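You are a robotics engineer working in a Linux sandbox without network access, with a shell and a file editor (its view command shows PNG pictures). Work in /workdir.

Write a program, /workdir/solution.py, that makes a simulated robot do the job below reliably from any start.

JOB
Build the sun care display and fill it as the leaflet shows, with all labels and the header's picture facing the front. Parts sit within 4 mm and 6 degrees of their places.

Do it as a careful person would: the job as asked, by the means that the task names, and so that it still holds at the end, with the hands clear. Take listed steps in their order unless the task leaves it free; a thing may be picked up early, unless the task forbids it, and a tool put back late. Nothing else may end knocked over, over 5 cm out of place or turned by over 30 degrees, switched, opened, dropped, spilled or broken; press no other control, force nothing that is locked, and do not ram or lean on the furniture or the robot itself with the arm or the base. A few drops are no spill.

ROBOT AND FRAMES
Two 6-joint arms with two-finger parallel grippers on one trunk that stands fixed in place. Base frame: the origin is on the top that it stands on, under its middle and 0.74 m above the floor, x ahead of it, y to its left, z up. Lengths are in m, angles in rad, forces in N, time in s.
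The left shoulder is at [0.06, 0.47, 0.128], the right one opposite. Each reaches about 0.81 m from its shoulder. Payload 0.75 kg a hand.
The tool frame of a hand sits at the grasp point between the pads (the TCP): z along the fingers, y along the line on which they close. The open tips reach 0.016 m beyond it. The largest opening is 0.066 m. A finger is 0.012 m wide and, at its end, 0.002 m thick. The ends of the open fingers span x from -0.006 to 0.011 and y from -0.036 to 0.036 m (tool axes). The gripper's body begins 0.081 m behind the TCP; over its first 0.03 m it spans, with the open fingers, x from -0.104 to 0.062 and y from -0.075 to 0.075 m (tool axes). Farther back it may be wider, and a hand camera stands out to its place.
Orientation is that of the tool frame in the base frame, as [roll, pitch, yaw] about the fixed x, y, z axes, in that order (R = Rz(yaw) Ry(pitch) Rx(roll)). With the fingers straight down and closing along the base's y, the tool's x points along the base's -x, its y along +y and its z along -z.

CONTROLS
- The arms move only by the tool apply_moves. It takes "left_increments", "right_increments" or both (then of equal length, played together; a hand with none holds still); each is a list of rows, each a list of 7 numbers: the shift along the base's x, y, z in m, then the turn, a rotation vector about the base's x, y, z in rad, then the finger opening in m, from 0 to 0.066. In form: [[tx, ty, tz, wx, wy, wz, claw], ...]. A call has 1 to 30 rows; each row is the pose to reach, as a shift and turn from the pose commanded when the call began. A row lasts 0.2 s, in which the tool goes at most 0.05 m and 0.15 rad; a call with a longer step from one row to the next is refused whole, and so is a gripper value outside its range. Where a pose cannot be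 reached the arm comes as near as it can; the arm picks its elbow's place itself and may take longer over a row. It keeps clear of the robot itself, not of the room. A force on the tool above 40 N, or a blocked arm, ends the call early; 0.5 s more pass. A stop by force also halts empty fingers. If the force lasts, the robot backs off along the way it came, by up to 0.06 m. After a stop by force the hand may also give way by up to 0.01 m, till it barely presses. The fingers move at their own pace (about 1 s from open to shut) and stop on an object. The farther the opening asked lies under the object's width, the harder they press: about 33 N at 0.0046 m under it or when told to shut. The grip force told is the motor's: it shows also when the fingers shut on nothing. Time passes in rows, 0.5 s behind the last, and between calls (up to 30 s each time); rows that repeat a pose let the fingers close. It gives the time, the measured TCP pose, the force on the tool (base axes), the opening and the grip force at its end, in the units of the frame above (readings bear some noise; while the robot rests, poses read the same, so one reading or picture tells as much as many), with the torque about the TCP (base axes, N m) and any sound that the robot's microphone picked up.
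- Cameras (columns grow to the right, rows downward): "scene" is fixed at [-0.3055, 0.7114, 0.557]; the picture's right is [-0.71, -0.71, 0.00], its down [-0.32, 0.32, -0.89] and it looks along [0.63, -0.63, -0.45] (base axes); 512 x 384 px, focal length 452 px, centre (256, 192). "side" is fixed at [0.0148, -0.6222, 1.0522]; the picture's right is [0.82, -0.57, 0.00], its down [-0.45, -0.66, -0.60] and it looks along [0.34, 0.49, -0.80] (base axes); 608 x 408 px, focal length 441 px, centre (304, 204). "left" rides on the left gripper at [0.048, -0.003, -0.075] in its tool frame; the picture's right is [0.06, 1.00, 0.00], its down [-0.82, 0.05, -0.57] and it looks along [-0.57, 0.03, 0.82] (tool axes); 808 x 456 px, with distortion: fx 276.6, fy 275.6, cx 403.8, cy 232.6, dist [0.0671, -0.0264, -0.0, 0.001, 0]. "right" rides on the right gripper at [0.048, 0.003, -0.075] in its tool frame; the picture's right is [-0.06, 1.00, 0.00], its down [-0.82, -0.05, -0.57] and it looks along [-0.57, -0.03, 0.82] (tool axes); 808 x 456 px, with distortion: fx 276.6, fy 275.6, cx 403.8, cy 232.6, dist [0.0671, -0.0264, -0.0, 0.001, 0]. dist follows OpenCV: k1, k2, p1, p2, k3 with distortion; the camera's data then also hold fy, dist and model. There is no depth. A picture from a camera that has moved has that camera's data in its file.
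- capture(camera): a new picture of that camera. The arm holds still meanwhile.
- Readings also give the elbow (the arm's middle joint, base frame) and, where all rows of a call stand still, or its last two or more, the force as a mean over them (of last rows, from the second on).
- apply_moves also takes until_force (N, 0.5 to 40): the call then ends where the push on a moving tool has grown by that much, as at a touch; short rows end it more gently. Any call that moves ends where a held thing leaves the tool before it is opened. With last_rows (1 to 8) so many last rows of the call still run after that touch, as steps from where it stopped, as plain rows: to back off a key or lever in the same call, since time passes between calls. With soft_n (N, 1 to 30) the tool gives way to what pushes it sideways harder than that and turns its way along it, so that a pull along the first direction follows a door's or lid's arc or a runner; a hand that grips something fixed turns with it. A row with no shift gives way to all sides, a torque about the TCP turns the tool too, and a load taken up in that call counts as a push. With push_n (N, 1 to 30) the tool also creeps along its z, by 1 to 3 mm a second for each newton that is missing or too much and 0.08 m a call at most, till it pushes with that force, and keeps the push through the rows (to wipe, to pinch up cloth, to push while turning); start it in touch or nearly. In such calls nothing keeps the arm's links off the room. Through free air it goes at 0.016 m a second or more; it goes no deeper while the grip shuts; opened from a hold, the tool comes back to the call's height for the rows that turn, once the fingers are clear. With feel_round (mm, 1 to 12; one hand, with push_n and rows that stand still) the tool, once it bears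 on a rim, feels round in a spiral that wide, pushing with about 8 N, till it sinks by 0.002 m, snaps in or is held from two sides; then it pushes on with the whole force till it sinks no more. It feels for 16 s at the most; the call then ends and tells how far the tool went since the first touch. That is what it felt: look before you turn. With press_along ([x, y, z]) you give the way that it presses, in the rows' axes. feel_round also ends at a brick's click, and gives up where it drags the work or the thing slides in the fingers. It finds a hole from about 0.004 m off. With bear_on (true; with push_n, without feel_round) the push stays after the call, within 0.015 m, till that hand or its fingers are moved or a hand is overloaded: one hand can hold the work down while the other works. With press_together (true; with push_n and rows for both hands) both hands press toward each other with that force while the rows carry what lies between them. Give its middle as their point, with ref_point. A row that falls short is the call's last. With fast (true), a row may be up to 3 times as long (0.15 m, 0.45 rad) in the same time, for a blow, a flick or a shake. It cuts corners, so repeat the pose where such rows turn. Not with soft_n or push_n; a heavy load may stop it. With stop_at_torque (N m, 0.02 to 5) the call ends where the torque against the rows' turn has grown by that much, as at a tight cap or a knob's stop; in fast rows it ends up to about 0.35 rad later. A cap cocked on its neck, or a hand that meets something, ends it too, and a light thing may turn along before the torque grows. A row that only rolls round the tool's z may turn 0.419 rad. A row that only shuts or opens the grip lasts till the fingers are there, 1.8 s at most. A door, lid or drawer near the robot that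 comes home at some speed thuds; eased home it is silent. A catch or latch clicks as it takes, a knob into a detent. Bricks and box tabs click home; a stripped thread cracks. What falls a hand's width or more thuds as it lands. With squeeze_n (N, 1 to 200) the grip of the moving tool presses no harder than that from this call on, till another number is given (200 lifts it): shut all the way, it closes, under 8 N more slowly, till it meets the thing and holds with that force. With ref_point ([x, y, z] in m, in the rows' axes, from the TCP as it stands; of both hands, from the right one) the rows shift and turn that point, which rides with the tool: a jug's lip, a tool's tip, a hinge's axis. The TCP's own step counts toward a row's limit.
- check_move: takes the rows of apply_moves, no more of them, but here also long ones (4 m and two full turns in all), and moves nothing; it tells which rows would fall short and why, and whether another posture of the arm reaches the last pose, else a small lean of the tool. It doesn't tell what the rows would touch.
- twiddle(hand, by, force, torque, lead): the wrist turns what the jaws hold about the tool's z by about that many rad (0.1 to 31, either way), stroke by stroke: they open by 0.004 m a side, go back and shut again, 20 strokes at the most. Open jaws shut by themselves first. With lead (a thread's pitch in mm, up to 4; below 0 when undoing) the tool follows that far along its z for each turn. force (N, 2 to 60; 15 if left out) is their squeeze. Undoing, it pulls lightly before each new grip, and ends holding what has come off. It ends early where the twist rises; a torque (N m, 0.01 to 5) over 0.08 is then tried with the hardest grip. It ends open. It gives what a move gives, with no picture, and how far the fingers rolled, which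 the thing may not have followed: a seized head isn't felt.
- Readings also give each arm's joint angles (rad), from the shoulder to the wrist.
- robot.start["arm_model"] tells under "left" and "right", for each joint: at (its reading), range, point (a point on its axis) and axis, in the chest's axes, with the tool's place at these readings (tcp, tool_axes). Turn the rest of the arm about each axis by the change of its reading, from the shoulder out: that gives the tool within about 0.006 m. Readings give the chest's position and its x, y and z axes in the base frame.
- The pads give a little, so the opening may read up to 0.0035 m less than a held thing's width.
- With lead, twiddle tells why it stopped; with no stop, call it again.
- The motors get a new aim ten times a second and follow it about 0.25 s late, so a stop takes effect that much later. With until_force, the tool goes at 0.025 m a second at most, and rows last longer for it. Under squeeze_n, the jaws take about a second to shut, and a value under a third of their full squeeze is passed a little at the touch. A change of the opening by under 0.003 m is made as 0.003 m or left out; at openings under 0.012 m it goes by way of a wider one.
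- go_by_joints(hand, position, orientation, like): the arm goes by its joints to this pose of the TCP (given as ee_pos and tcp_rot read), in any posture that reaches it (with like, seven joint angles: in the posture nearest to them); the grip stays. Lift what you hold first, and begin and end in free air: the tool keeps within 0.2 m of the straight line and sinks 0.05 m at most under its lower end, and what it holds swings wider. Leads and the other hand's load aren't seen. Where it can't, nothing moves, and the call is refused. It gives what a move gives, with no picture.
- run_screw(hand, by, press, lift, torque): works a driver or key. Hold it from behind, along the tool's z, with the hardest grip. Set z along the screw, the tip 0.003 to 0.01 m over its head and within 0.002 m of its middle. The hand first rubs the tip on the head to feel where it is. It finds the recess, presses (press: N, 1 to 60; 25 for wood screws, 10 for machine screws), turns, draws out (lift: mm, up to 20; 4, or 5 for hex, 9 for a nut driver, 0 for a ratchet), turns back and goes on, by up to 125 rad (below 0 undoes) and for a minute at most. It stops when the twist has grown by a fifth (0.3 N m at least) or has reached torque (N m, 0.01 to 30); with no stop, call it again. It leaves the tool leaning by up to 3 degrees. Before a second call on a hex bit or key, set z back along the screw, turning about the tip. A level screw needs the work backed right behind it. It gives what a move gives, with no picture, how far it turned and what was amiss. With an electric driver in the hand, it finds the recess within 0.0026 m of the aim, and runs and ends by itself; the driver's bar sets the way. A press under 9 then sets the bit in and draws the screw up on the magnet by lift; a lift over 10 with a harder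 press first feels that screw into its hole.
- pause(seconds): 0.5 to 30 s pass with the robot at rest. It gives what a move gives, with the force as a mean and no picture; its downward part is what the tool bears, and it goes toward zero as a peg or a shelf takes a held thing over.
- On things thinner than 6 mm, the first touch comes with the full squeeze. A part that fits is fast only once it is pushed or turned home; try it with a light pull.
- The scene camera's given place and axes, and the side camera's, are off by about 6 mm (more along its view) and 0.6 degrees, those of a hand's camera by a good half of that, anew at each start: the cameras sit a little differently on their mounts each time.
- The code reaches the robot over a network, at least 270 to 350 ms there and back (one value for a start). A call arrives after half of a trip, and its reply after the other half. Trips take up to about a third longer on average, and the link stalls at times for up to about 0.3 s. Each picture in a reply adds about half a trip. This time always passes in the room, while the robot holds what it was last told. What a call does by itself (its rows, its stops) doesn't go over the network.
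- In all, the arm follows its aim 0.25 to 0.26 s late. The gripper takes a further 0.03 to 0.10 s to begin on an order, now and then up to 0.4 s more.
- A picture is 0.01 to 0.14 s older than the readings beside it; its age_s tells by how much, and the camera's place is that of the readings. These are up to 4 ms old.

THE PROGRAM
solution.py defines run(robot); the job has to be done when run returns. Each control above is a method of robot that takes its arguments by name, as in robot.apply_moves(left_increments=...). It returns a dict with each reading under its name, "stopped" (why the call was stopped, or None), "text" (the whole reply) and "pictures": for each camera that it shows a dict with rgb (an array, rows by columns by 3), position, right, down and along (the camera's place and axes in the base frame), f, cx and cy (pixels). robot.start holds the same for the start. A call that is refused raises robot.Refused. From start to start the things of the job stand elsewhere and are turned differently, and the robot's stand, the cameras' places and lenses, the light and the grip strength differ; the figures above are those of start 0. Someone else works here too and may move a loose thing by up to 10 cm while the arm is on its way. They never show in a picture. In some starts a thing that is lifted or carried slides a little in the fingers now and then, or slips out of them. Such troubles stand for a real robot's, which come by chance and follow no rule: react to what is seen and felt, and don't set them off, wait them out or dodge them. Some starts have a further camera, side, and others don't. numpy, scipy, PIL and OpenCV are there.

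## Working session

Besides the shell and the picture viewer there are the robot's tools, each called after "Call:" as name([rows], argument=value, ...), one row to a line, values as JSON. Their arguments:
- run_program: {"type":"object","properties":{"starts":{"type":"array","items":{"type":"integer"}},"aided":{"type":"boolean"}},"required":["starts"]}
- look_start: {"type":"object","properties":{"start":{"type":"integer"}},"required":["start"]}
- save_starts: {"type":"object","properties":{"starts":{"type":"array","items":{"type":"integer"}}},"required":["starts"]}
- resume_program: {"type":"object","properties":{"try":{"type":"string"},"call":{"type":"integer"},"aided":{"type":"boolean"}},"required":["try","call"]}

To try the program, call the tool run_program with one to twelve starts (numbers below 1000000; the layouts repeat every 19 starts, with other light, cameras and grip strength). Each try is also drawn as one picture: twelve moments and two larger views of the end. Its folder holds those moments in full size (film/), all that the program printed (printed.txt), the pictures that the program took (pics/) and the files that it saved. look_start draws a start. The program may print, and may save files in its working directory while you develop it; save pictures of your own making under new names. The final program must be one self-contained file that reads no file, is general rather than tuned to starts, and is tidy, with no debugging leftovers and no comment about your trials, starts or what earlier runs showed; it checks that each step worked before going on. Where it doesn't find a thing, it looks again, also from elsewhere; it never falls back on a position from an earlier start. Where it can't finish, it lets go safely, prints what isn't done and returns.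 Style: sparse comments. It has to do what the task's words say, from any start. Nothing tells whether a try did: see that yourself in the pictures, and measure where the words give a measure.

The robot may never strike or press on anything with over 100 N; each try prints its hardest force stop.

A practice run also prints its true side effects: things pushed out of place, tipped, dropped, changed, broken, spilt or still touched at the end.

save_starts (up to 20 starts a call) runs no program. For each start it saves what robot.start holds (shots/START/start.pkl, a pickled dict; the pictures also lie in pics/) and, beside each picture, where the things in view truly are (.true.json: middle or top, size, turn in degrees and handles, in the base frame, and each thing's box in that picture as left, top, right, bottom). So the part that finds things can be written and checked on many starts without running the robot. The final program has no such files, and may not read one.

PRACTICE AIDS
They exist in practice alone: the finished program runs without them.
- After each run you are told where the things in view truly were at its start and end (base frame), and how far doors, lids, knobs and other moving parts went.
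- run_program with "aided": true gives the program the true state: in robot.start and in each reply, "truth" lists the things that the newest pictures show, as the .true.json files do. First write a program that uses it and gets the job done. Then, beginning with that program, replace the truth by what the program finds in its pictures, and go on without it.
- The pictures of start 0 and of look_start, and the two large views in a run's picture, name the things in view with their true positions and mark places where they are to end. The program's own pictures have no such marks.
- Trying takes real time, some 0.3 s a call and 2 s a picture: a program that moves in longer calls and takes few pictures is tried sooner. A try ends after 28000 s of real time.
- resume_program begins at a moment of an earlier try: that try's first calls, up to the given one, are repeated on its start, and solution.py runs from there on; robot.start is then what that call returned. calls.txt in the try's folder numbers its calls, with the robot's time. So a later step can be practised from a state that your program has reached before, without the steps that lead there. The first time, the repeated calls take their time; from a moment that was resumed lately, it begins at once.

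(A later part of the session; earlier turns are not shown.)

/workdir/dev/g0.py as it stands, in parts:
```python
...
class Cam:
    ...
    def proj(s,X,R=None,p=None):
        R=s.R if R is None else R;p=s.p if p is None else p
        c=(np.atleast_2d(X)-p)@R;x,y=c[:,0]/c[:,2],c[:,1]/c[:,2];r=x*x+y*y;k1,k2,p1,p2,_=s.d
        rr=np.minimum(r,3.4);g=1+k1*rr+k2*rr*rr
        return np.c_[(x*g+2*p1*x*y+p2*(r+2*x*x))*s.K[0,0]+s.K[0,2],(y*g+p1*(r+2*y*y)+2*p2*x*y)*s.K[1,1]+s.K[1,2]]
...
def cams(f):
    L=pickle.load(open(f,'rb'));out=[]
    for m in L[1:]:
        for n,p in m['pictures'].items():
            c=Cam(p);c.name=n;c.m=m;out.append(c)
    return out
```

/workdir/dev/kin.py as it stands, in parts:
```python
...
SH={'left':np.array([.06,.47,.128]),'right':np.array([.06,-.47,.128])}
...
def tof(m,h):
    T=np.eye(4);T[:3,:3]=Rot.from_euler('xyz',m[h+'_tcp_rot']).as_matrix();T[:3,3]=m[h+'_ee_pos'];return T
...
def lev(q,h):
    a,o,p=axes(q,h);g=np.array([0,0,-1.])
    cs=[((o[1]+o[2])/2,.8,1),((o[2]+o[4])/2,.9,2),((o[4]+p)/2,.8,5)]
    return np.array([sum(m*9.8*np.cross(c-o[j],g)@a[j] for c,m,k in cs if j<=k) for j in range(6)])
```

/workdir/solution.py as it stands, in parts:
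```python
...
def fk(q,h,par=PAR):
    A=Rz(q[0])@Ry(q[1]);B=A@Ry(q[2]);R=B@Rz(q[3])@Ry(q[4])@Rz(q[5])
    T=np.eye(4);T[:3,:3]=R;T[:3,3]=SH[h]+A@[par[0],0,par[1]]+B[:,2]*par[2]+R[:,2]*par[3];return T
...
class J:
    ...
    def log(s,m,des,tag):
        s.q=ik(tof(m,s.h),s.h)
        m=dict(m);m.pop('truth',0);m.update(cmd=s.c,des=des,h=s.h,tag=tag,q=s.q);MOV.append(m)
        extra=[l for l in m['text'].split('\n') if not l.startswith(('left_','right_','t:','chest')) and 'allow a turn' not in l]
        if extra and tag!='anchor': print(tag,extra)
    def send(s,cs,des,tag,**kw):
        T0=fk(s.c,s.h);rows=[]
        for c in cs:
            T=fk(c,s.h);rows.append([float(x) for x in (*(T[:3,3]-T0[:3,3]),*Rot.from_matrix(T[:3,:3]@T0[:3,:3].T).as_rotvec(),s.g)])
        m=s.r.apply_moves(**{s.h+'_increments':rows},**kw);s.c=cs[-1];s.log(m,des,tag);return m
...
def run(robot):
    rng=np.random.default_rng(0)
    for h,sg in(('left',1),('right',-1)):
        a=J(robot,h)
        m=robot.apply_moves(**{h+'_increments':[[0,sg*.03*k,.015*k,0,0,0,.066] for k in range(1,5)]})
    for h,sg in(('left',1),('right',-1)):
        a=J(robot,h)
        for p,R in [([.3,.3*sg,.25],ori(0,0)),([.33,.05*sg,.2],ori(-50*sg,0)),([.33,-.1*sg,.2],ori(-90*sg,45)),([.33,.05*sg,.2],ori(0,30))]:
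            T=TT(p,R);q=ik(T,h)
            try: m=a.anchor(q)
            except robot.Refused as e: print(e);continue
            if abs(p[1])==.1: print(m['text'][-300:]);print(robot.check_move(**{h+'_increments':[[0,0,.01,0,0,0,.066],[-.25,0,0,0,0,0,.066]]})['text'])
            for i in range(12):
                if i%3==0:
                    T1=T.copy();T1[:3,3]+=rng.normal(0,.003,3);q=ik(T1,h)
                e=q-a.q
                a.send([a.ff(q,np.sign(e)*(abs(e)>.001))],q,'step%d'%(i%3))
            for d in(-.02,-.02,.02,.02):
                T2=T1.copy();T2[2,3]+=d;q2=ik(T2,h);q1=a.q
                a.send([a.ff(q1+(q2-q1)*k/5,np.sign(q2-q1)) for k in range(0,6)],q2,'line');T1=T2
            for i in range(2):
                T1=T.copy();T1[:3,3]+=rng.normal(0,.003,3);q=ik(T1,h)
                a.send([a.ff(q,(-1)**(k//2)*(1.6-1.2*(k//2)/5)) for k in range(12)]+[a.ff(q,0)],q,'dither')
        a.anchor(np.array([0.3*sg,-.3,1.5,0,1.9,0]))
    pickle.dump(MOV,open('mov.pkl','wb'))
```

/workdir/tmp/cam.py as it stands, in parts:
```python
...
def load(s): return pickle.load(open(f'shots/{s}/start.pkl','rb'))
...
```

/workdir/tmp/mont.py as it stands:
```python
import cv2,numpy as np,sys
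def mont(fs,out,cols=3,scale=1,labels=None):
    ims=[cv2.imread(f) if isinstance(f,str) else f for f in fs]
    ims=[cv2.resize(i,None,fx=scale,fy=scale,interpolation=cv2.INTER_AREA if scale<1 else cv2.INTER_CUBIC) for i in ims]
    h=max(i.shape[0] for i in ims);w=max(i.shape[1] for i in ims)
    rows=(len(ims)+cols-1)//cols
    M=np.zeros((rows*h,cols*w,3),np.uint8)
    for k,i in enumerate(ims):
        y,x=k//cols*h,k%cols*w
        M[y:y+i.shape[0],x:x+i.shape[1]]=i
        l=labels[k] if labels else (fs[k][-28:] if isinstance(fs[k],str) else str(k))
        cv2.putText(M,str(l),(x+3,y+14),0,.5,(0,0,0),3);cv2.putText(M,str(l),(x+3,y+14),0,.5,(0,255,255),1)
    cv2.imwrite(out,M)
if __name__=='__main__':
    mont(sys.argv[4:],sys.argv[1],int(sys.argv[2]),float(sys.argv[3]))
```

Call:
run_program(starts=[4,10], aided=true)

```text
start 4: the program crashed; ended at 89 s after 59 calls; force stops 0; side effects: none; picture: runs/005_start4/film.png
truly, at the start (base frame, m): shelf support middle [0.213, 0.512, 0.044], turned -75.0 degrees; shelf support middle [0.229, 0.454, 0.044], turned -75.0 degrees; display shelf middle [0.282, -0.343, 0.007], turned -91.0 degrees; header board middle [0.615, 0.17, 0.108], turned -71.0 degrees; sun topper middle [0.253, 0.362, 0.04], turned -75.0 degrees; yellow tester tube middle [0.175, -0.31, 0.056], turned -151.0 degrees; orange tester tube middle [0.4, -0.137, 0.056], turned 50.0 degrees; blue tester tube middle [0.208, -0.123, 0.056], turned -52.0 degrees; green tester bottle middle [0.503, -0.242, 0.044], turned 134.0 degrees; white tester bottle middle [0.427, -0.382, 0.044], turned 96.0 degrees; cooling mask carton middle [0.434, -0.314, 0.041], turned 164.0 degrees; lip balm stick middle [0.486, -0.385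, 0.035], turned 139.0 degrees; lip balm stick middle [0.437, -0.22, 0.035], turned 163.0 degrees; display plinth middle [0.335, 0.08, 0.013], turned -90.0 degrees; slotted board holder middle [0.618, 0.172, 0.011], turned -71.0 degrees; slotted part holder middle [0.237, 0.425, 0.011], turned -75.0 degrees
truly, at the end (base frame, m): shelf support middle [0.213, 0.512, 0.044], turned -75.0 degrees; shelf support middle [0.229, 0.454, 0.044], turned -75.0 degrees; display shelf middle [0.282, -0.343, 0.007], turned -91.0 degrees; header board middle [0.615, 0.17, 0.108], turned -71.0 degrees; sun topper middle [0.253, 0.362, 0.04], turned -75.0 degrees; yellow tester tube middle [0.175, -0.31, 0.056], turned -151.0 degrees; orange tester tube middle [0.4, -0.137, 0.056], turned 50.0 degrees; blue tester tube middle [0.208, -0.123, 0.056], turned -52.0 degrees; green tester bottle middle [0.503, -0.242, 0.044], turned 134.0 degrees; white tester bottle middle [0.427, -0.382, 0.044], turned 96.0 degrees; cooling mask carton middle [0.434, -0.314, 0.041], turned 164.0 degrees; lip balm stick middle [0.486, -0.385, 0.035], turned 139.0 degrees; lip balm stick middle [0.437, -0.22, 0.035], turned 163.0 degrees; display plinth middle [0.335, 0.08, 0.013], turned -90.0 degrees; leaflet middle [0.664, -0.27, 0.133], turned -90.0 degrees; slotted board holder middle [0.618, 0.172, 0.011], turned -71.0 degrees
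 [0.4, 0.2, -0.1]
right_moment: [0.01, -0.01, -0.03]
right_finger_gap: 0.066
right_grip_force: 0.1
right_joint angles: [0.7, 0.07, 0.0, 1.141, -0.002, 1.943, 0.7]
right_elbow: [0.1209, -0.4181, 0.4231]
chest position: [0.0, -0.0, 0.128]
chest axes: [[1.0, 0.0, 0.0], [0.0, 1.0, 0.0], [0.0, 0.0, 1.0]]
left hand would fall short: row 2 (row 2: the arm would meet the robot's body; short by 0.081 m and 0.0 rad; no clear posture reaches the last pose from here; it does with the tool turned by [0.0, 0.367, -0.367] rad about the base axes)
Traceback (most recent call last):
  File "solution.py", line 107, in run
    a.send([a.ff(q,(-1)**(k//2)*(1.6-1.2*(k//2)/5)) for k in range(12)]+[a.ff(q,0)],q,'dither')
    ~~~~~~^^^^^^^^^^^^^^^^^^^^^^^^^^^^^^^^^^^^^^^^^^^^^^^^^^^^^^^^^^^^^^^^^^^^^^^^^^^^^^^^^^^^^
  File "solution.py", line 83, in send
    m=s.r.apply_moves(**{s.h+'_increments':rows},**kw);s.c=cs[-1];s.log(m,des,tag);return m
Refused: row 1 steps farther than a row can; nothing moved

start 10: the program crashed; ended at 86 s after 59 calls; force stops 0; side effects: none; picture: runs/005_start10/film.png
truly, at the start (base frame, m): shelf support middle [0.376, 0.398, 0.044], turned -118.0 degrees; shelf support middle [0.347, 0.346, 0.044], turned -118.0 degrees; display shelf middle [0.269, -0.386, 0.007], turned -91.0 degrees; header board middle [0.58, 0.116, 0.108], turned -57.0 degrees; sun topper middle [0.302, 0.262, 0.04], turned -118.0 degrees; yellow tester tube middle [0.34, -0.394, 0.056], turned -113.0 degrees; orange tester tube middle [0.473, -0.166, 0.056], turned 117.0 degrees; blue tester tube middle [0.468, -0.5, 0.056], turned 56.0 degrees; green tester bottle middle [0.094, -0.105, 0.044], turned 142.0 degrees; white tester bottle middle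 [0.484, -0.417, 0.044], turned 42.0 degrees; cooling mask carton middle [0.488, -0.271, 0.041], turned -147.0 degrees; lip balm stick middle [0.184, -0.285, 0.035], turned -157.0 degrees; lip balm stick middle [0.39, -0.27, 0.035], turned 6.0 degrees; display plinth middle [0.335, -0.02, 0.013], turned -90.0 degrees; slotted part holder middle [0.333, 0.319, 0.011], turned -118.0 degrees; slotted board holder middle [0.583, 0.118, 0.011], turned -57.0 degrees
truly, at the end (base frame, m): shelf support middle [0.376, 0.398, 0.044], turned -118.0 degrees; shelf support middle [0.347, 0.346, 0.044], turned -118.0 degrees; display shelf middle [0.269, -0.386, 0.007], turned -91.0 degrees; header board middle [0.58, 0.116, 0.108], turned -57.0 degrees; sun topper middle [0.302, 0.262, 0.04], turned -118.0 degrees; yellow tester tube middle [0.34, -0.394, 0.056], turned -113.0 degrees; orange tester tube middle [0.473, -0.166, 0.056], turned 117.0 degrees; blue tester tube middle [0.468, -0.5, 0.056], turned 56.0 degrees; green tester bottle middle [0.094, -0.105, 0.044], turned 142.0 degrees; white tester bottle middle [0.484, -0.417, 0.044], turned 42.0 degrees; cooling mask carton middle [0.488, -0.271, 0.041], turned -147.0 degrees; lip balm stick middle [0.184, -0.285, 0.035], turned -157.0 degrees; lip balm stick middle [0.39, -0.27, 0.035], turned 6.0 degrees; display plinth middle [0.335, -0.02, 0.013], turned -90.0 degrees; slotted board holder middle [0.583, 0.118, 0.011], turned -57.0 degrees; leaflet middle [0.65, -0.375, 0.133], turned -89.0 degrees
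 0.7, -0.6]
right_moment: [0.01, 0.0, 0.04]
right_finger_gap: 0.0661
right_grip_force: 0.0
right_joint angles: [0.613, -0.113, 0.0, 1.335, 0.002, 1.93, 0.613]
right_elbow: [0.081, -0.456, 0.4328]
chest position: [-0.0001, 0.0001, 0.128]
chest axes: [[1.0, 0.0, 0.0], [0.0, 1.0, 0.0], [0.0, 0.0, 1.0]]
left hand would fall short: row 2 (row 2: the arm would meet the robot's body; short by 0.08 m and 0.0 rad; no clear posture reaches the last pose from here; it does with the tool turned by [0.0, 0.367, -0.367] rad about the base axes)
Traceback (most recent call last):
  File "solution.py", line 107, in run
    a.send([a.ff(q,(-1)**(k//2)*(1.6-1.2*(k//2)/5)) for k in range(12)]+[a.ff(q,0)],q,'dither')
    ~~~~~~^^^^^^^^^^^^^^^^^^^^^^^^^^^^^^^^^^^^^^^^^^^^^^^^^^^^^^^^^^^^^^^^^^^^^^^^^^^^^^^^^^^^^
  File "solution.py", line 83, in send
    m=s.r.apply_moves(**{s.h+'_increments':rows},**kw);s.c=cs[-1];s.log(m,des,tag);return m
Refused: row 1 steps farther than a row can; nothing moved
```

```bash
cd /workdir; python3 - <<'E'
s=open('solution.py').read()
s=s.replace("""        T0=fk(s.c,s.h);rows=[]
""","""        T0=fk(s.c,s.h);rows=[];out=[];pv=s.c
        for c in cs:
            n=int(np.linalg.norm(fk(c,s.h)[:3,3]-fk(pv,s.h)[:3,3])/.045)+1
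            out+=[pv+(c-pv)*k/n for k in range(1,n+1)];pv=c
        cs=out
""").replace("if abs(p[1])==.1:","if 0:")
open('solution.py','w').write(s)
E
```

```text
(no output)
```

Call:
run_program(starts=[4,10], aided=true)

```text
start 4: the program ran to its end; ended at 258 s after 156 calls; force stops 0; side effects: none; picture: runs/006_start4/film.png
truly, at the start (base frame, m): shelf support middle [0.213, 0.512, 0.044], turned -75.0 degrees; shelf support middle [0.229, 0.454, 0.044], turned -75.0 degrees; display shelf middle [0.282, -0.343, 0.007], turned -91.0 degrees; header board middle [0.615, 0.17, 0.108], turned -71.0 degrees; sun topper middle [0.253, 0.362, 0.04], turned -75.0 degrees; yellow tester tube middle [0.175, -0.31, 0.056], turned -151.0 degrees; orange tester tube middle [0.4, -0.137, 0.056], turned 50.0 degrees; blue tester tube middle [0.208, -0.123, 0.056], turned -52.0 degrees; green tester bottle middle [0.503, -0.242, 0.044], turned 134.0 degrees; white tester bottle middle [0.427, -0.382, 0.044], turned 96.0 degrees; cooling mask carton middle [0.434, -0.314, 0.041], turned 164.0 degrees; lip balm stick middle [0.486, -0.385, 0.035], turned 139.0 degrees; lip balm stick middle [0.437, -0.22, 0.035], turned 163.0 degrees; display plinth middle [0.335, 0.08, 0.013], turned -90.0 degrees; slotted board holder middle [0.618, 0.172, 0.011], turned -71.0 degrees; slotted part holder middle [0.237, 0.425, 0.011], turned -75.0 degrees
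truly, at the end (base frame, m): shelf support middle [0.213, 0.512, 0.044], turned -75.0 degrees; shelf support middle [0.229, 0.454, 0.044], turned -75.0 degrees; display shelf middle [0.282, -0.343, 0.007], turned -91.0 degrees; header board middle [0.615, 0.17, 0.108], turned -71.0 degrees; sun topper middle [0.253, 0.362, 0.04], turned -75.0 degrees; yellow tester tube middle [0.175, -0.31, 0.056], turned -151.0 degrees; orange tester tube middle [0.4, -0.137, 0.056], turned 50.0 degrees; blue tester tube middle [0.208, -0.123, 0.056], turned -52.0 degrees; green tester bottle middle [0.503, -0.242, 0.044], turned 134.0 degrees; white tester bottle middle [0.427, -0.382, 0.044], turned 96.0 degrees; cooling mask carton middle [0.434, -0.314, 0.041], turned 164.0 degrees; lip balm stick middle [0.486, -0.385, 0.035], turned 139.0 degrees; lip balm stick middle [0.437, -0.22, 0.035], turned 163.0 degrees; slotted part holder middle [0.237, 0.425, 0.011], turned -75.0 degrees; pink rugby ball middle [0.63, 0.54, 0.056], turned 93.0 degrees

start 10: the program ran to its end; ended at 251 s after 156 calls; force stops 0; side effects: none; picture: runs/006_start10/film.png
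truly, at the start (base frame, m): shelf support middle [0.376, 0.398, 0.044], turned -118.0 degrees; shelf support middle [0.347, 0.346, 0.044], turned -118.0 degrees; display shelf middle [0.269, -0.386, 0.007], turned -91.0 degrees; header board middle [0.58, 0.116, 0.108], turned -57.0 degrees; sun topper middle [0.302, 0.262, 0.04], turned -118.0 degrees; yellow tester tube middle [0.34, -0.394, 0.056], turned -113.0 degrees; orange tester tube middle [0.473, -0.166, 0.056], turned 117.0 degrees; blue tester tube middle [0.468, -0.5, 0.056], turned 56.0 degrees; green tester bottle middle [0.094, -0.105, 0.044], turned 142.0 degrees; white tester bottle middle [0.484, -0.417, 0.044], turned 42.0 degrees; cooling mask carton middle [0.488, -0.271, 0.041], turned -147.0 degrees; lip balm stick middle [0.184, -0.285, 0.035], turned -157.0 degrees; lip balm stick middle [0.39, -0.27, 0.035], turned 6.0 degrees; display plinth middle [0.335, -0.02, 0.013], turned -90.0 degrees; slotted part holder middle [0.333, 0.319, 0.011], turned -118.0 degrees; slotted board holder middle [0.583, 0.118, 0.011], turned -57.0 degrees
truly, at the end (base frame, m): shelf support middle [0.376, 0.398, 0.044], turned -118.0 degrees; shelf support middle [0.347, 0.346, 0.044], turned -118.0 degrees; display shelf middle [0.269, -0.386, 0.007], turned -91.0 degrees; header board middle [0.58, 0.116, 0.108], turned -57.0 degrees; sun topper middle [0.302, 0.262, 0.04], turned -118.0 degrees; yellow tester tube middle [0.34, -0.394, 0.056], turned -113.0 degrees; orange tester tube middle [0.473, -0.166, 0.056], turned 117.0 degrees; blue tester tube middle [0.468, -0.5, 0.056], turned 56.0 degrees; green tester bottle middle [0.094, -0.105, 0.044], turned 142.0 degrees; white tester bottle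 middle [0.484, -0.417, 0.044], turned 42.0 degrees; cooling mask carton middle [0.488, -0.271, 0.041], turned -147.0 degrees; lip balm stick middle [0.184, -0.285, 0.035], turned -157.0 degrees; lip balm stick middle [0.39, -0.27, 0.035], turned 6.0 degrees; slotted part holder middle [0.333, 0.319, 0.011], turned -118.0 degrees; pink rugby ball middle [0.63, 0.44, 0.056], turned 93.0 degrees
```

```bash
cd /workdir; cat runs/006_start4/printed.txt | head; cat > tmp/a.py <<'E'
import sys;sys.path[:0]=['dev','tmp']
from g0 import *
from kin import *
np.set_printoptions(precision=1,suppress=True,linewidth=200)
for s in (4,10):
  M=pickle.load(open(f'runs/006_start{s}/mov.pkl','rb'))
  from collections import defaultdict
  D=defaultdict(list)
  for i,m in enumerate(M):
    h=m['h'];e=(fk(m['q'],h)-fk(m['des'],h))[:3,3]*1e3;D[m['tag']].append(e)
    if s==4 and 19<=i<38: print(m['tag'],e,'q-des',(m['q']-m['des'])*1e3,'q-c',(m['q']-m['cmd'])*1e3,'dq',(m['q']-M[i-1]['q'])*1e3,np.array(m[h+'_contact_force']))
  for k in D: print(k,np.mean(D[k],0),np.std(D[k],0))
  for h in SH:
    I=[i for i,m in enumerate(M) if m['h']==h and i>0 and m['tag']!='anchor']
    for j in range(6):
      for sg in(1,-1):
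        K=[i for i in I if (M[i]['q']-M[i-1]['q'])[j]*sg>.0025 and M[i]['tag']!='dither']
        e=np.array([(M[i]['q']-M[i]['cmd'])[j] for i in K])*1e3;g=np.array([lev(M[i]['q'],h)[j] for i in K])
        w=np.polyfit(g,e,1) if j in(1,4) else np.array([0,e.mean()])
        print(f'{h[0]}{j}{sg:+d} n{len(K)} m{e.mean():.1f} sl{w[0]:.1f} sd{(e-np.polyval(w,g)).std():.1f}',end=' | ')
      if j%2:print()
E
python3 tmp/a.py | cut -c1-250
```

```text
anchor [-0.1  3.1 -6.3] q-des [ 3.4 -1.4 23.6 -0.5 -6.1 -4.7] q-c [ 3.4 -1.4 23.6 -0.5 -6.1 -4.7] dq [-370.5  741.7 -808.9   -0.9   83.   493.5] [-6.9 10.7 -4.1]
step0 [ 1.7 -2.1  2.4] q-des [ 0.4  1.  -9.7  0.1 -5.4  0.4] q-c [-3.1 47.4  7.9  0.1  3.6 -4.6] dq [  2.5  -7.5 -15.3   0.6  -7.3  10.6] [  6.2 -10.2   3.3]
step1 [-0.7  1.5  0.7] q-des [ 0.8 -4.7  5.5 -1.   2.1  0.6] q-c [ 0.8 41.7  1.1 -1.  -6.9  0.6] dq [ 0.3 -5.7 15.2 -1.1  7.5  0.2] [  7.4 -10.7   3.5]
step2 [ 0.7 -0.5  0.1] q-des [  0.7  -4.9   7.9  -0.5 -12.2   0.6] q-c [ 0.7  1.5 25.5 -0.5 -3.2  0.6] dq [ -0.   -0.2   2.4   0.5 -14.2   0.1] [-6.7  8.7 -3.9]
step0 [-0.6  0.8  1.4] q-des [ 0.2 -2.  -1.5 -0.8  5.4 -0. ] q-c [ 3.7  4.9 16.  -0.8 -3.6  5. ] dq [ -1.3  33.5 -65.9  -0.3  43.4  -1.4] [-7.3 11.4 -5.4]
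step1 [ 0.1 -0.2 -0.6] q-des [-0.  -3.5  7.8 -0.1 -8.3 -0.1] q-c [-0.   3.4  3.3 -0.1  0.7 -0.1] dq [ -0.2  -1.5   9.3   0.7 -13.8  -0.1] [ 1.8 -3.1  3.1]
step2 [-0.6  0.6  2. ] q-des [-0.1 -0.5 -6.  -0.7  8.5 -0.3] q-c [-0.1  6.3 11.5 -0.7 -0.5 -0.3] dq [ -0.1   2.9 -13.8  -0.6  16.8  -0.2] [-7.5 11.5 -5.9]
step0 [-0.5  0.  -1.5] q-des [-0.   1.3  2.8 -2.1 -0.3 -0.4] q-c [-0.  47.9 -1.7 -2.1  8.7 -0.4] dq [  0.2 -14.2  47.   -1.4 -30.9   0.1] [ 10.3 -13.    5.3]
step1 [0.6 0.3 1.9] q-des [-1.1 -2.6 -2.   6.2  0.4 -0.3] q-c [-1.1 44.  15.5  3.2  0.4 -0.3] dq [-1.1 -3.9 -4.8  8.3  0.7  0. ] [ 0.2 -0.2 -4.3]
step2 [-0.4  1.2 -0.3] q-des [ 2.2 -3.9  7.4 -4.  -1.  -0.4] q-c [-1.3  2.8  2.9 -1.  -1.  -0.4] dq [  3.3  -1.2   9.4 -10.2  -1.4  -0.1] [ 0.7 -2.8  3.9]
step0 [-0.1  0.9 -0.4] q-des [ 1.1  0.6  0.2 -1.1  4.1 -1.1] q-c [ 4.6 47.1 17.8 -4.1 -4.9  3.9] dq [-12.1  -1.3  -7.2   2.9  10.9 -11.7] [-0.8 -0.6 -4.6]
step1 [ 0.4 -1.9 -0.1] q-des [ -2.7  -2.6   4.6   3.2 -13.7   1.6] q-c [ 0.8 23.9 11.2  0.2 -4.7 -3.4] dq [ -3.8  -3.2   4.4   4.3 -17.8   2.7] [ 5.4 -9.3  3.1]
step2 [0.4 0.6 1.1] q-des [ 1.8 -2.8  0.9 -1.3 -0.3  1.5] q-c [-1.7  3.7 18.4  1.7 -9.3  6.5] dq [ 4.5 -0.2 -3.8 -4.5 13.4 -0.1] [-5.4  7.  -3. ]
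line [-0.1 -0.4 -1.4] q-des [ -0.7  -3.7  10.7   0.1 -12.   -0.8] q-c [ 2.8 42.8  6.3 -2.9 -3.   4.2] dq [ -2.5 -11.   93.9   1.4 -85.7  -2.3] [  7.8 -12.6   3.8]
line [-0.   0.1 -2.5] q-des [  0.5  -2.2  11.8  -1.3 -11.8  -1.5] q-c [-3.   4.2  7.4  1.7 -2.8 -6.5] dq [  1.3  -1.6  73.   -1.4 -68.6  -0.7] [ 2.6 -2.6  3.2]
line [-0.7  0.5  1. ] q-des [-0.3  0.3 -3.9 -1.1  7.5  3.5] q-c [ 3.2  6.7 13.7 -4.1 -1.5 -1.5] dq [ -0.8   5.5 -87.6   0.2  88.1   5.1] [-6.3 10.2 -4.6]
line [0.9 1.4 2. ] q-des [ 2.2 -3.7 -0.6  1.9  2.6 -0.6] q-c [-1.3  2.8 17.  -1.1 -6.4  4.4] dq [  2.5   6.2 -80.7   3.   68.9  -4.1] [-7.1 11.9 -5. ]
dither [ 0.3 -0.5  0.4] q-des [-0.3  1.2 -3.3  0.9  0.2 -0.2] q-c [-0.3 27.7  3.2  0.9  0.2 -0.2] dq [-2.1  0.3  8.8 -1.  -9.3  0.7] [ 5.2 -8.6  5. ]
dither [-0.5  0.4 -1.6] q-des [-0.9  0.1  5.1  1.1 -1.  -0.8] q-c [-0.9 26.7 11.6  1.1 -1.  -0.8] dq [  8.6   7.1 -10.7   0.2   9.6   8.6] [-2.   4.2 -4. ]
anchor [ 2.2  0.  -9.5] [2.  2.3 6.3]
step0 [ 0.  -0.3  0.3] [0.7 0.9 1.8]
step1 [0.  0.1 0.1] [0.5 0.8 1.7]
step2 [0.3 0.1 0.6] [0.7 0.8 1.5]
line [0.1 0.  0.2] [0.8 0.6 1.6]
dither [0.  0.2 0.6] [0.5 0.5 1.1]
l0+1 n14 m-2.2 sl0.0 sd1.2 | l0-1 n14 m2.7 sl0.0 sd1.8 | l1+1 n19 m1.7 sl1.8 sd2.1 | l1-1 n27 m40.7 sl3.4 sd5.0 | 
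l2+1 n29 m0.8 sl0.0 sd5.7 | l2-1 n30 m15.7 sl0.0 sd3.8 | l3+1 n19 m-0.3 sl0.0 sd4.6 | l3-1 n17 m2.0 sl0.0 sd3.0 | 
l4+1 n27 m-5.2 sl9.2 sd3.6 | l4-1 n30 m4.4 sl12.5 sd4.5 | l5+1 n22 m-4.0 sl0.0 sd3.2 | l5-1 n22 m1.7 sl0.0 sd4.4 | 
r0+1 n11 m-2.8 sl0.0 sd1.4 | r0-1 n13 m2.9 sl0.0 sd1.2 | r1+1 n23 m5.8 sl2.0 sd10.4 | r1-1 n23 m35.7 sl3.7 sd6.6 | 
r2+1 n25 m-1.2 sl0.0 sd3.9 | r2-1 n33 m15.8 sl0.0 sd5.5 | r3+1 n17 m-0.5 sl0.0 sd2.9 | r3-1 n18 m1.8 sl0.0 sd3.5 | 
r4+1 n33 m-5.0 sl0.5 sd5.4 | r4-1 n28 m4.4 sl-6.1 sd4.9 | r5+1 n22 m-3.7 sl0.0 sd3.7 | r5-1 n22 m2.4 sl0.0 sd2.8 | 
anchor [ 2.3 -0.1 -9.4] [2.3 2.3 6.4]
step0 [-0.2  0.1  0.2] [1.2 1.3 2.6]
step1 [-0.1  0.2  0.4] [1.  1.1 2. ]
step2 [ 0.1 -0.1 -0.1] [0.7 0.9 1.6]
line [-0.2  0.  -0.1] [1.  0.8 1.7]
dither [ 0.  -0.3  1.6] [1.4 1.  3.4]
l0+1 n15 m-1.1 sl0.0 sd1.7 | l0-1 n19 m1.7 sl0.0 sd2.3 | l1+1 n24 m2.7 sl1.7 sd6.0 | l1-1 n26 m39.7 sl4.6 sd5.6 | 
l2+1 n27 m0.9 sl0.0 sd7.8 | l2-1 n29 m12.6 sl0.0 sd7.3 | l3+1 n15 m-2.1 sl0.0 sd3.7 | l3-1 n15 m1.1 sl0.0 sd4.5 | 
l4+1 n28 m-2.5 sl2.4 sd4.7 | l4-1 n27 m4.7 sl4.3 sd4.3 | l5+1 n27 m-3.6 sl0.0 sd2.7 | l5-1 n26 m1.6 sl0.0 sd4.1 | 
r0+1 n13 m-1.2 sl0.0 sd3.8 | r0-1 n15 m3.0 sl0.0 sd2.8 | r1+1 n23 m2.4 sl1.4 sd3.1 | r1-1 n24 m37.8 sl2.7 sd9.7 | 
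r2+1 n24 m0.3 sl0.0 sd6.0 | r2-1 n29 m17.5 sl0.0 sd6.6 | r3+1 n20 m-0.5 sl0.0 sd2.6 | r3-1 n20 m0.9 sl0.0 sd3.1 | 
r4+1 n34 m-6.2 sl6.1 sd4.8 | r4-1 n27 m2.4 sl8.9 sd4.4 | r5+1 n24 m-2.3 sl0.0 sd4.1 | r5-1 n25 m1.8 sl0.0 sd3.7 | 
```

```bash
cd /workdir; mkdir -p src; cat > src/a_base.py <<'E'
"""Builds the sun care display and fills it, steering both arms by their hand cameras."""
import base64
import zlib

import cv2
import numpy as np
from scipy.spatial import ConvexHull
from scipy.spatial.transform import Rotation

UP = np.array([0.0, 0.0, 1.0])
DEG = np.pi / 180
MM = 0.001


class Trouble(Exception):
    """A step did not work out."""


# ---------------------------------------------------------------- poses

def rx(a):
    c, s = np.cos(a), np.sin(a)
    return np.array([[1, 0, 0], [0, c, -s], [0, s, c]])


def ry(a):
    c, s = np.cos(a), np.sin(a)
    return np.array([[c, 0, s], [0, 1, 0], [-s, 0, c]])


def rz(a):
    c, s = np.cos(a), np.sin(a)
    return np.array([[c, -s, 0], [s, c, 0], [0, 0, 1]])


def turn(vector):
    return cv2.Rodrigues(np.array(vector, float))[0]


def turn_of(R):
    return Rotation.from_matrix(R[:3, :3]).as_rotvec()


def pose(p=(0, 0, 0), R=None):
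    T = np.eye(4)
    T[:3, 3] = p
    if R is not None:
        T[:3, :3] = R
    return T


def inv(T):
    return pose(-T[:3, 3] @ T[:3, :3], T[:3, :3].T)


def apply(T, points):
    return np.asarray(points) @ T[:3, :3].T + T[:3, 3]


def nudge(x):
    """The pose of a small shift x[:3] and turn x[3:]."""
    return pose(x[:3], turn(x[3:]))


def offset(A, B):
    """The x for which A @ nudge(x) is B."""
    D = inv(A) @ B
    return np.r_[D[:3, 3], turn_of(D)]


def shifted(T, by):
    return pose(T[:3, 3] + by, T[:3, :3])


def between(A, B, share):
    return A @ nudge(offset(A, B) * share)


def adjoint(T):
    """Carries a nudge of the frame T over to the frame in which T is given."""
    R, p = T[:3, :3], T[:3, 3]
    return np.block([[R, np.cross(p, R.T).T], [np.zeros((3, 3)), R]])


def spread(shift, angle):
    """A covariance of nudges from deviations in mm and degrees."""
    return np.diag(np.r_[np.broadcast_to(shift, 3) * MM, np.broadcast_to(angle, 3) * DEG] ** 2)


def unit(v):
    return v / np.maximum(np.linalg.norm(v, axis=-1, keepdims=True), 1e-12)


def wrap(a):
    return (a + np.pi) % (2 * np.pi) - np.pi


def yaw_of(T):
    return np.arctan2(T[1, 0] - T[0, 1], T[0, 0] + T[1, 1])


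def lean_of(T):
    return np.arccos(np.clip(T[2, 2], -1, 1))


def upright(T, z=None):
    return pose([T[0, 3], T[1, 3], T[2, 3] if z is None else z], rz(yaw_of(T)))


def pointing(heading, lean=0.0, flip=False):
    """Tool axes with the fingers leaning from straight down toward a heading."""
    return rz(heading) @ ry(np.pi - lean) @ rz(np.pi * flip)


E
cat > src/b_shape.py <<'E'
# ---------------------------------------------------------------- shapes

class Solid:
    """A convex body."""

    def __init__(self, corners):
        self.corners = np.array(corners, float)
        self.planes = np.unique(np.round(ConvexHull(self.corners).equations, 6), axis=0)
        self.middle = (self.corners.min(0) + self.corners.max(0)) / 2
        self.radius = np.linalg.norm(self.corners - self.middle, axis=1).max()

    def distance(self, points):
        return (points @ self.planes[:, :3].T + self.planes[:, 3]).max(-1)

    def hides(self, eye, points, grow=0.0):
        at_eye = self.planes[:, :3] @ eye + self.planes[:, 3] - grow
        slope = (points - eye) @ self.planes[:, :3].T
        slope[np.abs(slope) < 1e-12] = 1e-12
        t = -at_eye / slope
        enter = np.where(slope < 0, t, 0).max(1)
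        leave = np.where(slope > 0, t, 1).min(1)
        return np.maximum(enter, 0) < np.minimum(leave, 1)


def block(low, high):
    return Solid([[x, y, z] for x in (low[0], high[0]) for y in (low[1], high[1]) for z in (low[2], high[2])])


def rectangle(x0, x1, y0, y1, z):
    return np.array([[x0, y0, z], [x1, y0, z], [x1, y1, z], [x0, y1, z]], float)


def ellipse(a, b, z, x=0.0, y=0.0, n=40):
    t = np.arange(n) * 2 * np.pi / n
    return np.c_[x + a * np.cos(t), y + b * np.sin(t), np.full(n, z)]


class Shape:
    """Points on a thing's edges with the two faces that meet there, and the bodies that fill it.

    Lengths are given in mm. The origin is under the middle, and -y is the front.
    """

    def __init__(self, step=3.0):
        self.step, self.rows, self.solids = step, [], []

    def edge(self, a, b, face, other, marked, dark=(0, 0, 0)):
        n = max(1, round(np.linalg.norm(b - a) / self.step))
        for share in (np.arange(n) + 0.5) / n:
            self.rows.append(np.r_[(a + (b - a) * share) * MM, unit(b - a), face, other, dark, marked])

    def skin(self, rings, marked=None):
        """The surface through rings that run counterclockwise about the way from the first to the last."""
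        rings = np.array(rings, float)
        ahead = np.roll(rings, -1, axis=1)
        faces = unit(np.cross(ahead[1:] - rings[:-1], rings[1:] - ahead[:-1]))
        way = np.broadcast_to(unit(rings[-1].mean(0) - rings[0].mean(0)), faces[:1].shape)
        stack = np.concatenate([-way, faces, way])
        for i, j in np.ndindex(rings.shape[:2]):
            sharp = stack[i, j] @ stack[i + 1, j] < 0.85
            self.edge(rings[i, j], ahead[i, j], stack[i, j], stack[i + 1, j], sharp if marked is None else i in marked)
            if i + 1 < len(rings):
                self.edge(rings[i, j], rings[i + 1, j], faces[i, j], faces[i, j - 1], faces[i, j] @ faces[i, j - 1] < 0.85)
        return self

    def fill(self, *rings):
        self.solids.append(Solid(np.vstack([r[::1 + len(r) // 14] for r in rings]) * MM))
        return self

    def box(self, x, y, z0, z1):
        rings = [rectangle(-x / 2, x / 2, -y / 2, y / 2, z) for z in (z0, z1)]
        return self.skin(rings).fill(*rings)

    def plate(self, outline, y0, y1):
        """A flat piece whose outline (x, z) runs counterclockwise as seen from the front."""
        return self.skin([[(x, y, z) for x, z in outline] for y in (y1, y0)])

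    def hole(self, ring):
        for a, b in zip(ring, np.roll(ring, -1, axis=0)):
            self.edge(a, b, UP, UP, True, np.cross(UP, unit(b - a)))
        return self

    def done(self):
        rows = np.array(self.rows)
        self.points, self.along, self.face, self.other, self.dark = np.split(rows[:, :15], 5, axis=1)
        self.marked = rows[:, 15] > 0
        self.corners = np.vstack([s.corners for s in self.solids])
        return self

    def outline(self, eye):
        """Which points lie on an edge that shows toward an eye, and which of them on the silhouette."""
        sight = unit(eye - self.points)
        a, b = (self.face * sight).sum(1), (self.other * sight).sum(1)
        rim = (a > 0) != (b > 0)
        return rim | (self.marked & (np.minimum(a, b) > 0.1)), rim


E
cat > dev/fit0.py <<'E'
import sys,pickle
exec(open('/workdir/src/a_base.py').read());exec(open('/workdir/src/b_shape.py').read())
np.set_printoptions(precision=2,suppress=True,linewidth=200)
E
cat > tmp/a.py <<'E'
import sys;sys.path[:0]=['dev','tmp']
from g0 import *
from mont import mont
C=cams('runs/003_start8/log.pkl')
ims=[cv2.convertScaleAbs(C[i].rgb[:,:,::-1].copy(),alpha=2.2) for i in(0,2,4,6)]
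for im in ims:
    for u in range(0,808,50): cv2.line(im,(u,0),(u,8 if u%100 else 456),(0,0,255),1)
    for v in range(0,456,50): cv2.line(im,(0,v),(8 if v%100 else 808,v),(0,0,255),1)
mont(ims,'tmp/a.png',2,1)
M=pickle.load(open('runs/003_start8/mov.pkl','rb'));print([M[i+2]['left_finger_gap'] for i in (0,2,4,6)])
E
python3 tmp/a.py
```

```text
[0.066, 0.0401, 0.0204, 0.0]
```

View /workdir/tmp/a.png

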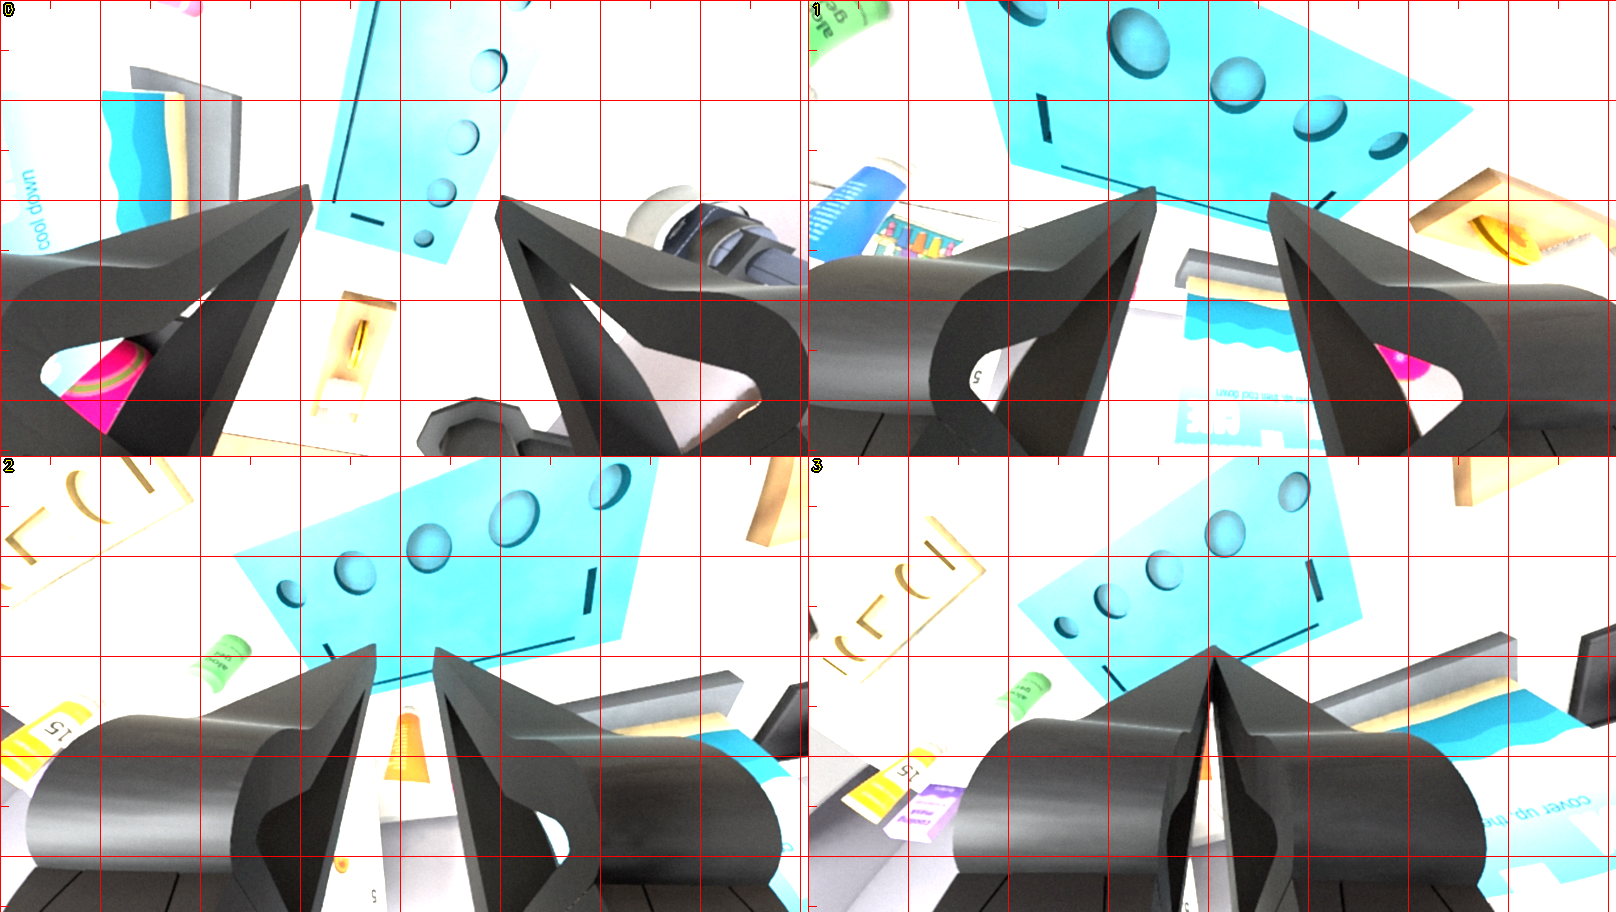

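```bash
cd /workdir; cat > tmp/a.py <<'E'
import sys;sys.path[:0]=['dev','tmp']
from g0 import *
from kin import *
C=cams('runs/003_start8/log.pkl');M=pickle.load(open('runs/003_start8/mov.pkl','rb'))
G=[.066,.04,.0204,0]
pts={'tipnear':[((308,184),(502,195)),((345,186),(464,193)),((375,187),(436,190)),((405,189),(406,189))],
'tipfar':[((312,208),(495,218)),((348,209),(459,216)),((376,209),(433,213))],
'apex':[((290,227),(517,238)),((334,228),(469,237)),((367,231),(444,236))],
'bottom':[((201,455),(575,455)),((273,455),(495,455)),((324,455),(465,455))],
'knee':[((150,266),(640,290)),((243,270),(555,285)),((305,272),(500,281))]}
for k,v in pts.items():
    def f(x):
        r=[]
        for i,g,uv in zip((0,2,4,6),G,v):
            T=tof(M[i+2],'left')
            for s,u in zip((-1,1),uv): r+=list(C[i].proj(T[:3,:3]@[x[0],s*(g/2+x[1])+x[3],x[2]]+T[:3,3])[0]-u)
        return r
    r=least_squares(f,[0,0,0,0]);print(k,r.x*1e3,np.std(r.fun))
for h,i,j in(('left',0,2),('right',17,41)):
    T=tof(M[j],h);print(h,(C[i].p-T[:3,3])@T[:3,:3],Rot.from_matrix(T[:3,:3].T@C[i].R).as_euler('xyz',degrees=True))
for s in range(6):
    st=pickle.load(open(f'shots/{s}/start.pkl','rb'))
    for h in SH:
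        c=Cam(st['pictures'][h]);T=tof(st,h);print(h,(c.p-T[:3,3])@T[:3,:3],Rot.from_matrix(T[:3,:3].T@c.R).as_euler('xyz',degrees=True))
E
python3 tmp/a.py
```

```text
tipnear [ 2.9059  1.0489 18.8352  0.5393] 3.4891938073796203
tipfar [-9.0427  2.2111 23.2027  0.5132] 3.13918488993727
apex [-7.0236  4.0152  6.024   0.3232] 4.876814395471727
bottom [-40.1019   9.9386 -45.5332  -1.2435] 13.10255264475239
knee [  9.1758  11.2237 -31.9131  -1.0967] 10.269656725204069
left [ 0.0492 -0.0034 -0.0677] [-35.5566   0.1628  86.4989]
right [ 0.0482  0.0009 -0.0747] [-35.1103  -0.0391  93.3202]
left [ 0.0476 -0.0028 -0.0745] [-35.1474  -0.0076  86.5989]
right [ 0.0488  0.0033 -0.0755] [-35.1022   0.0305  93.4374]
left [ 0.0483 -0.0031 -0.0744] [-35.0463  -0.0326  86.6842]
right [ 0.0467  0.0026 -0.0753] [-35.0986  -0.0565  93.5195]
left [ 0.0485 -0.0034 -0.0748] [-34.9643   0.0602  86.5584]
right [ 0.0467  0.0035 -0.0754] [-34.9882   0.0822  93.3517]
left [ 0.048  -0.0025 -0.0746] [-35.1081   0.0486  86.5922]
right [ 0.0483  0.0017 -0.0751] [-35.0125   0.0413  93.497 ]
left [ 0.0483 -0.0026 -0.0747] [-35.0832  -0.0071  86.5736]
right [ 0.048   0.0014 -0.0752] [-35.0435   0.0281  93.3884]
left [ 0.0477 -0.0031 -0.0747] [-35.1961   0.0625  86.5049]
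right [ 0.0482  0.004  -0.0751] [-35.1219   0.0916  93.3909]
```

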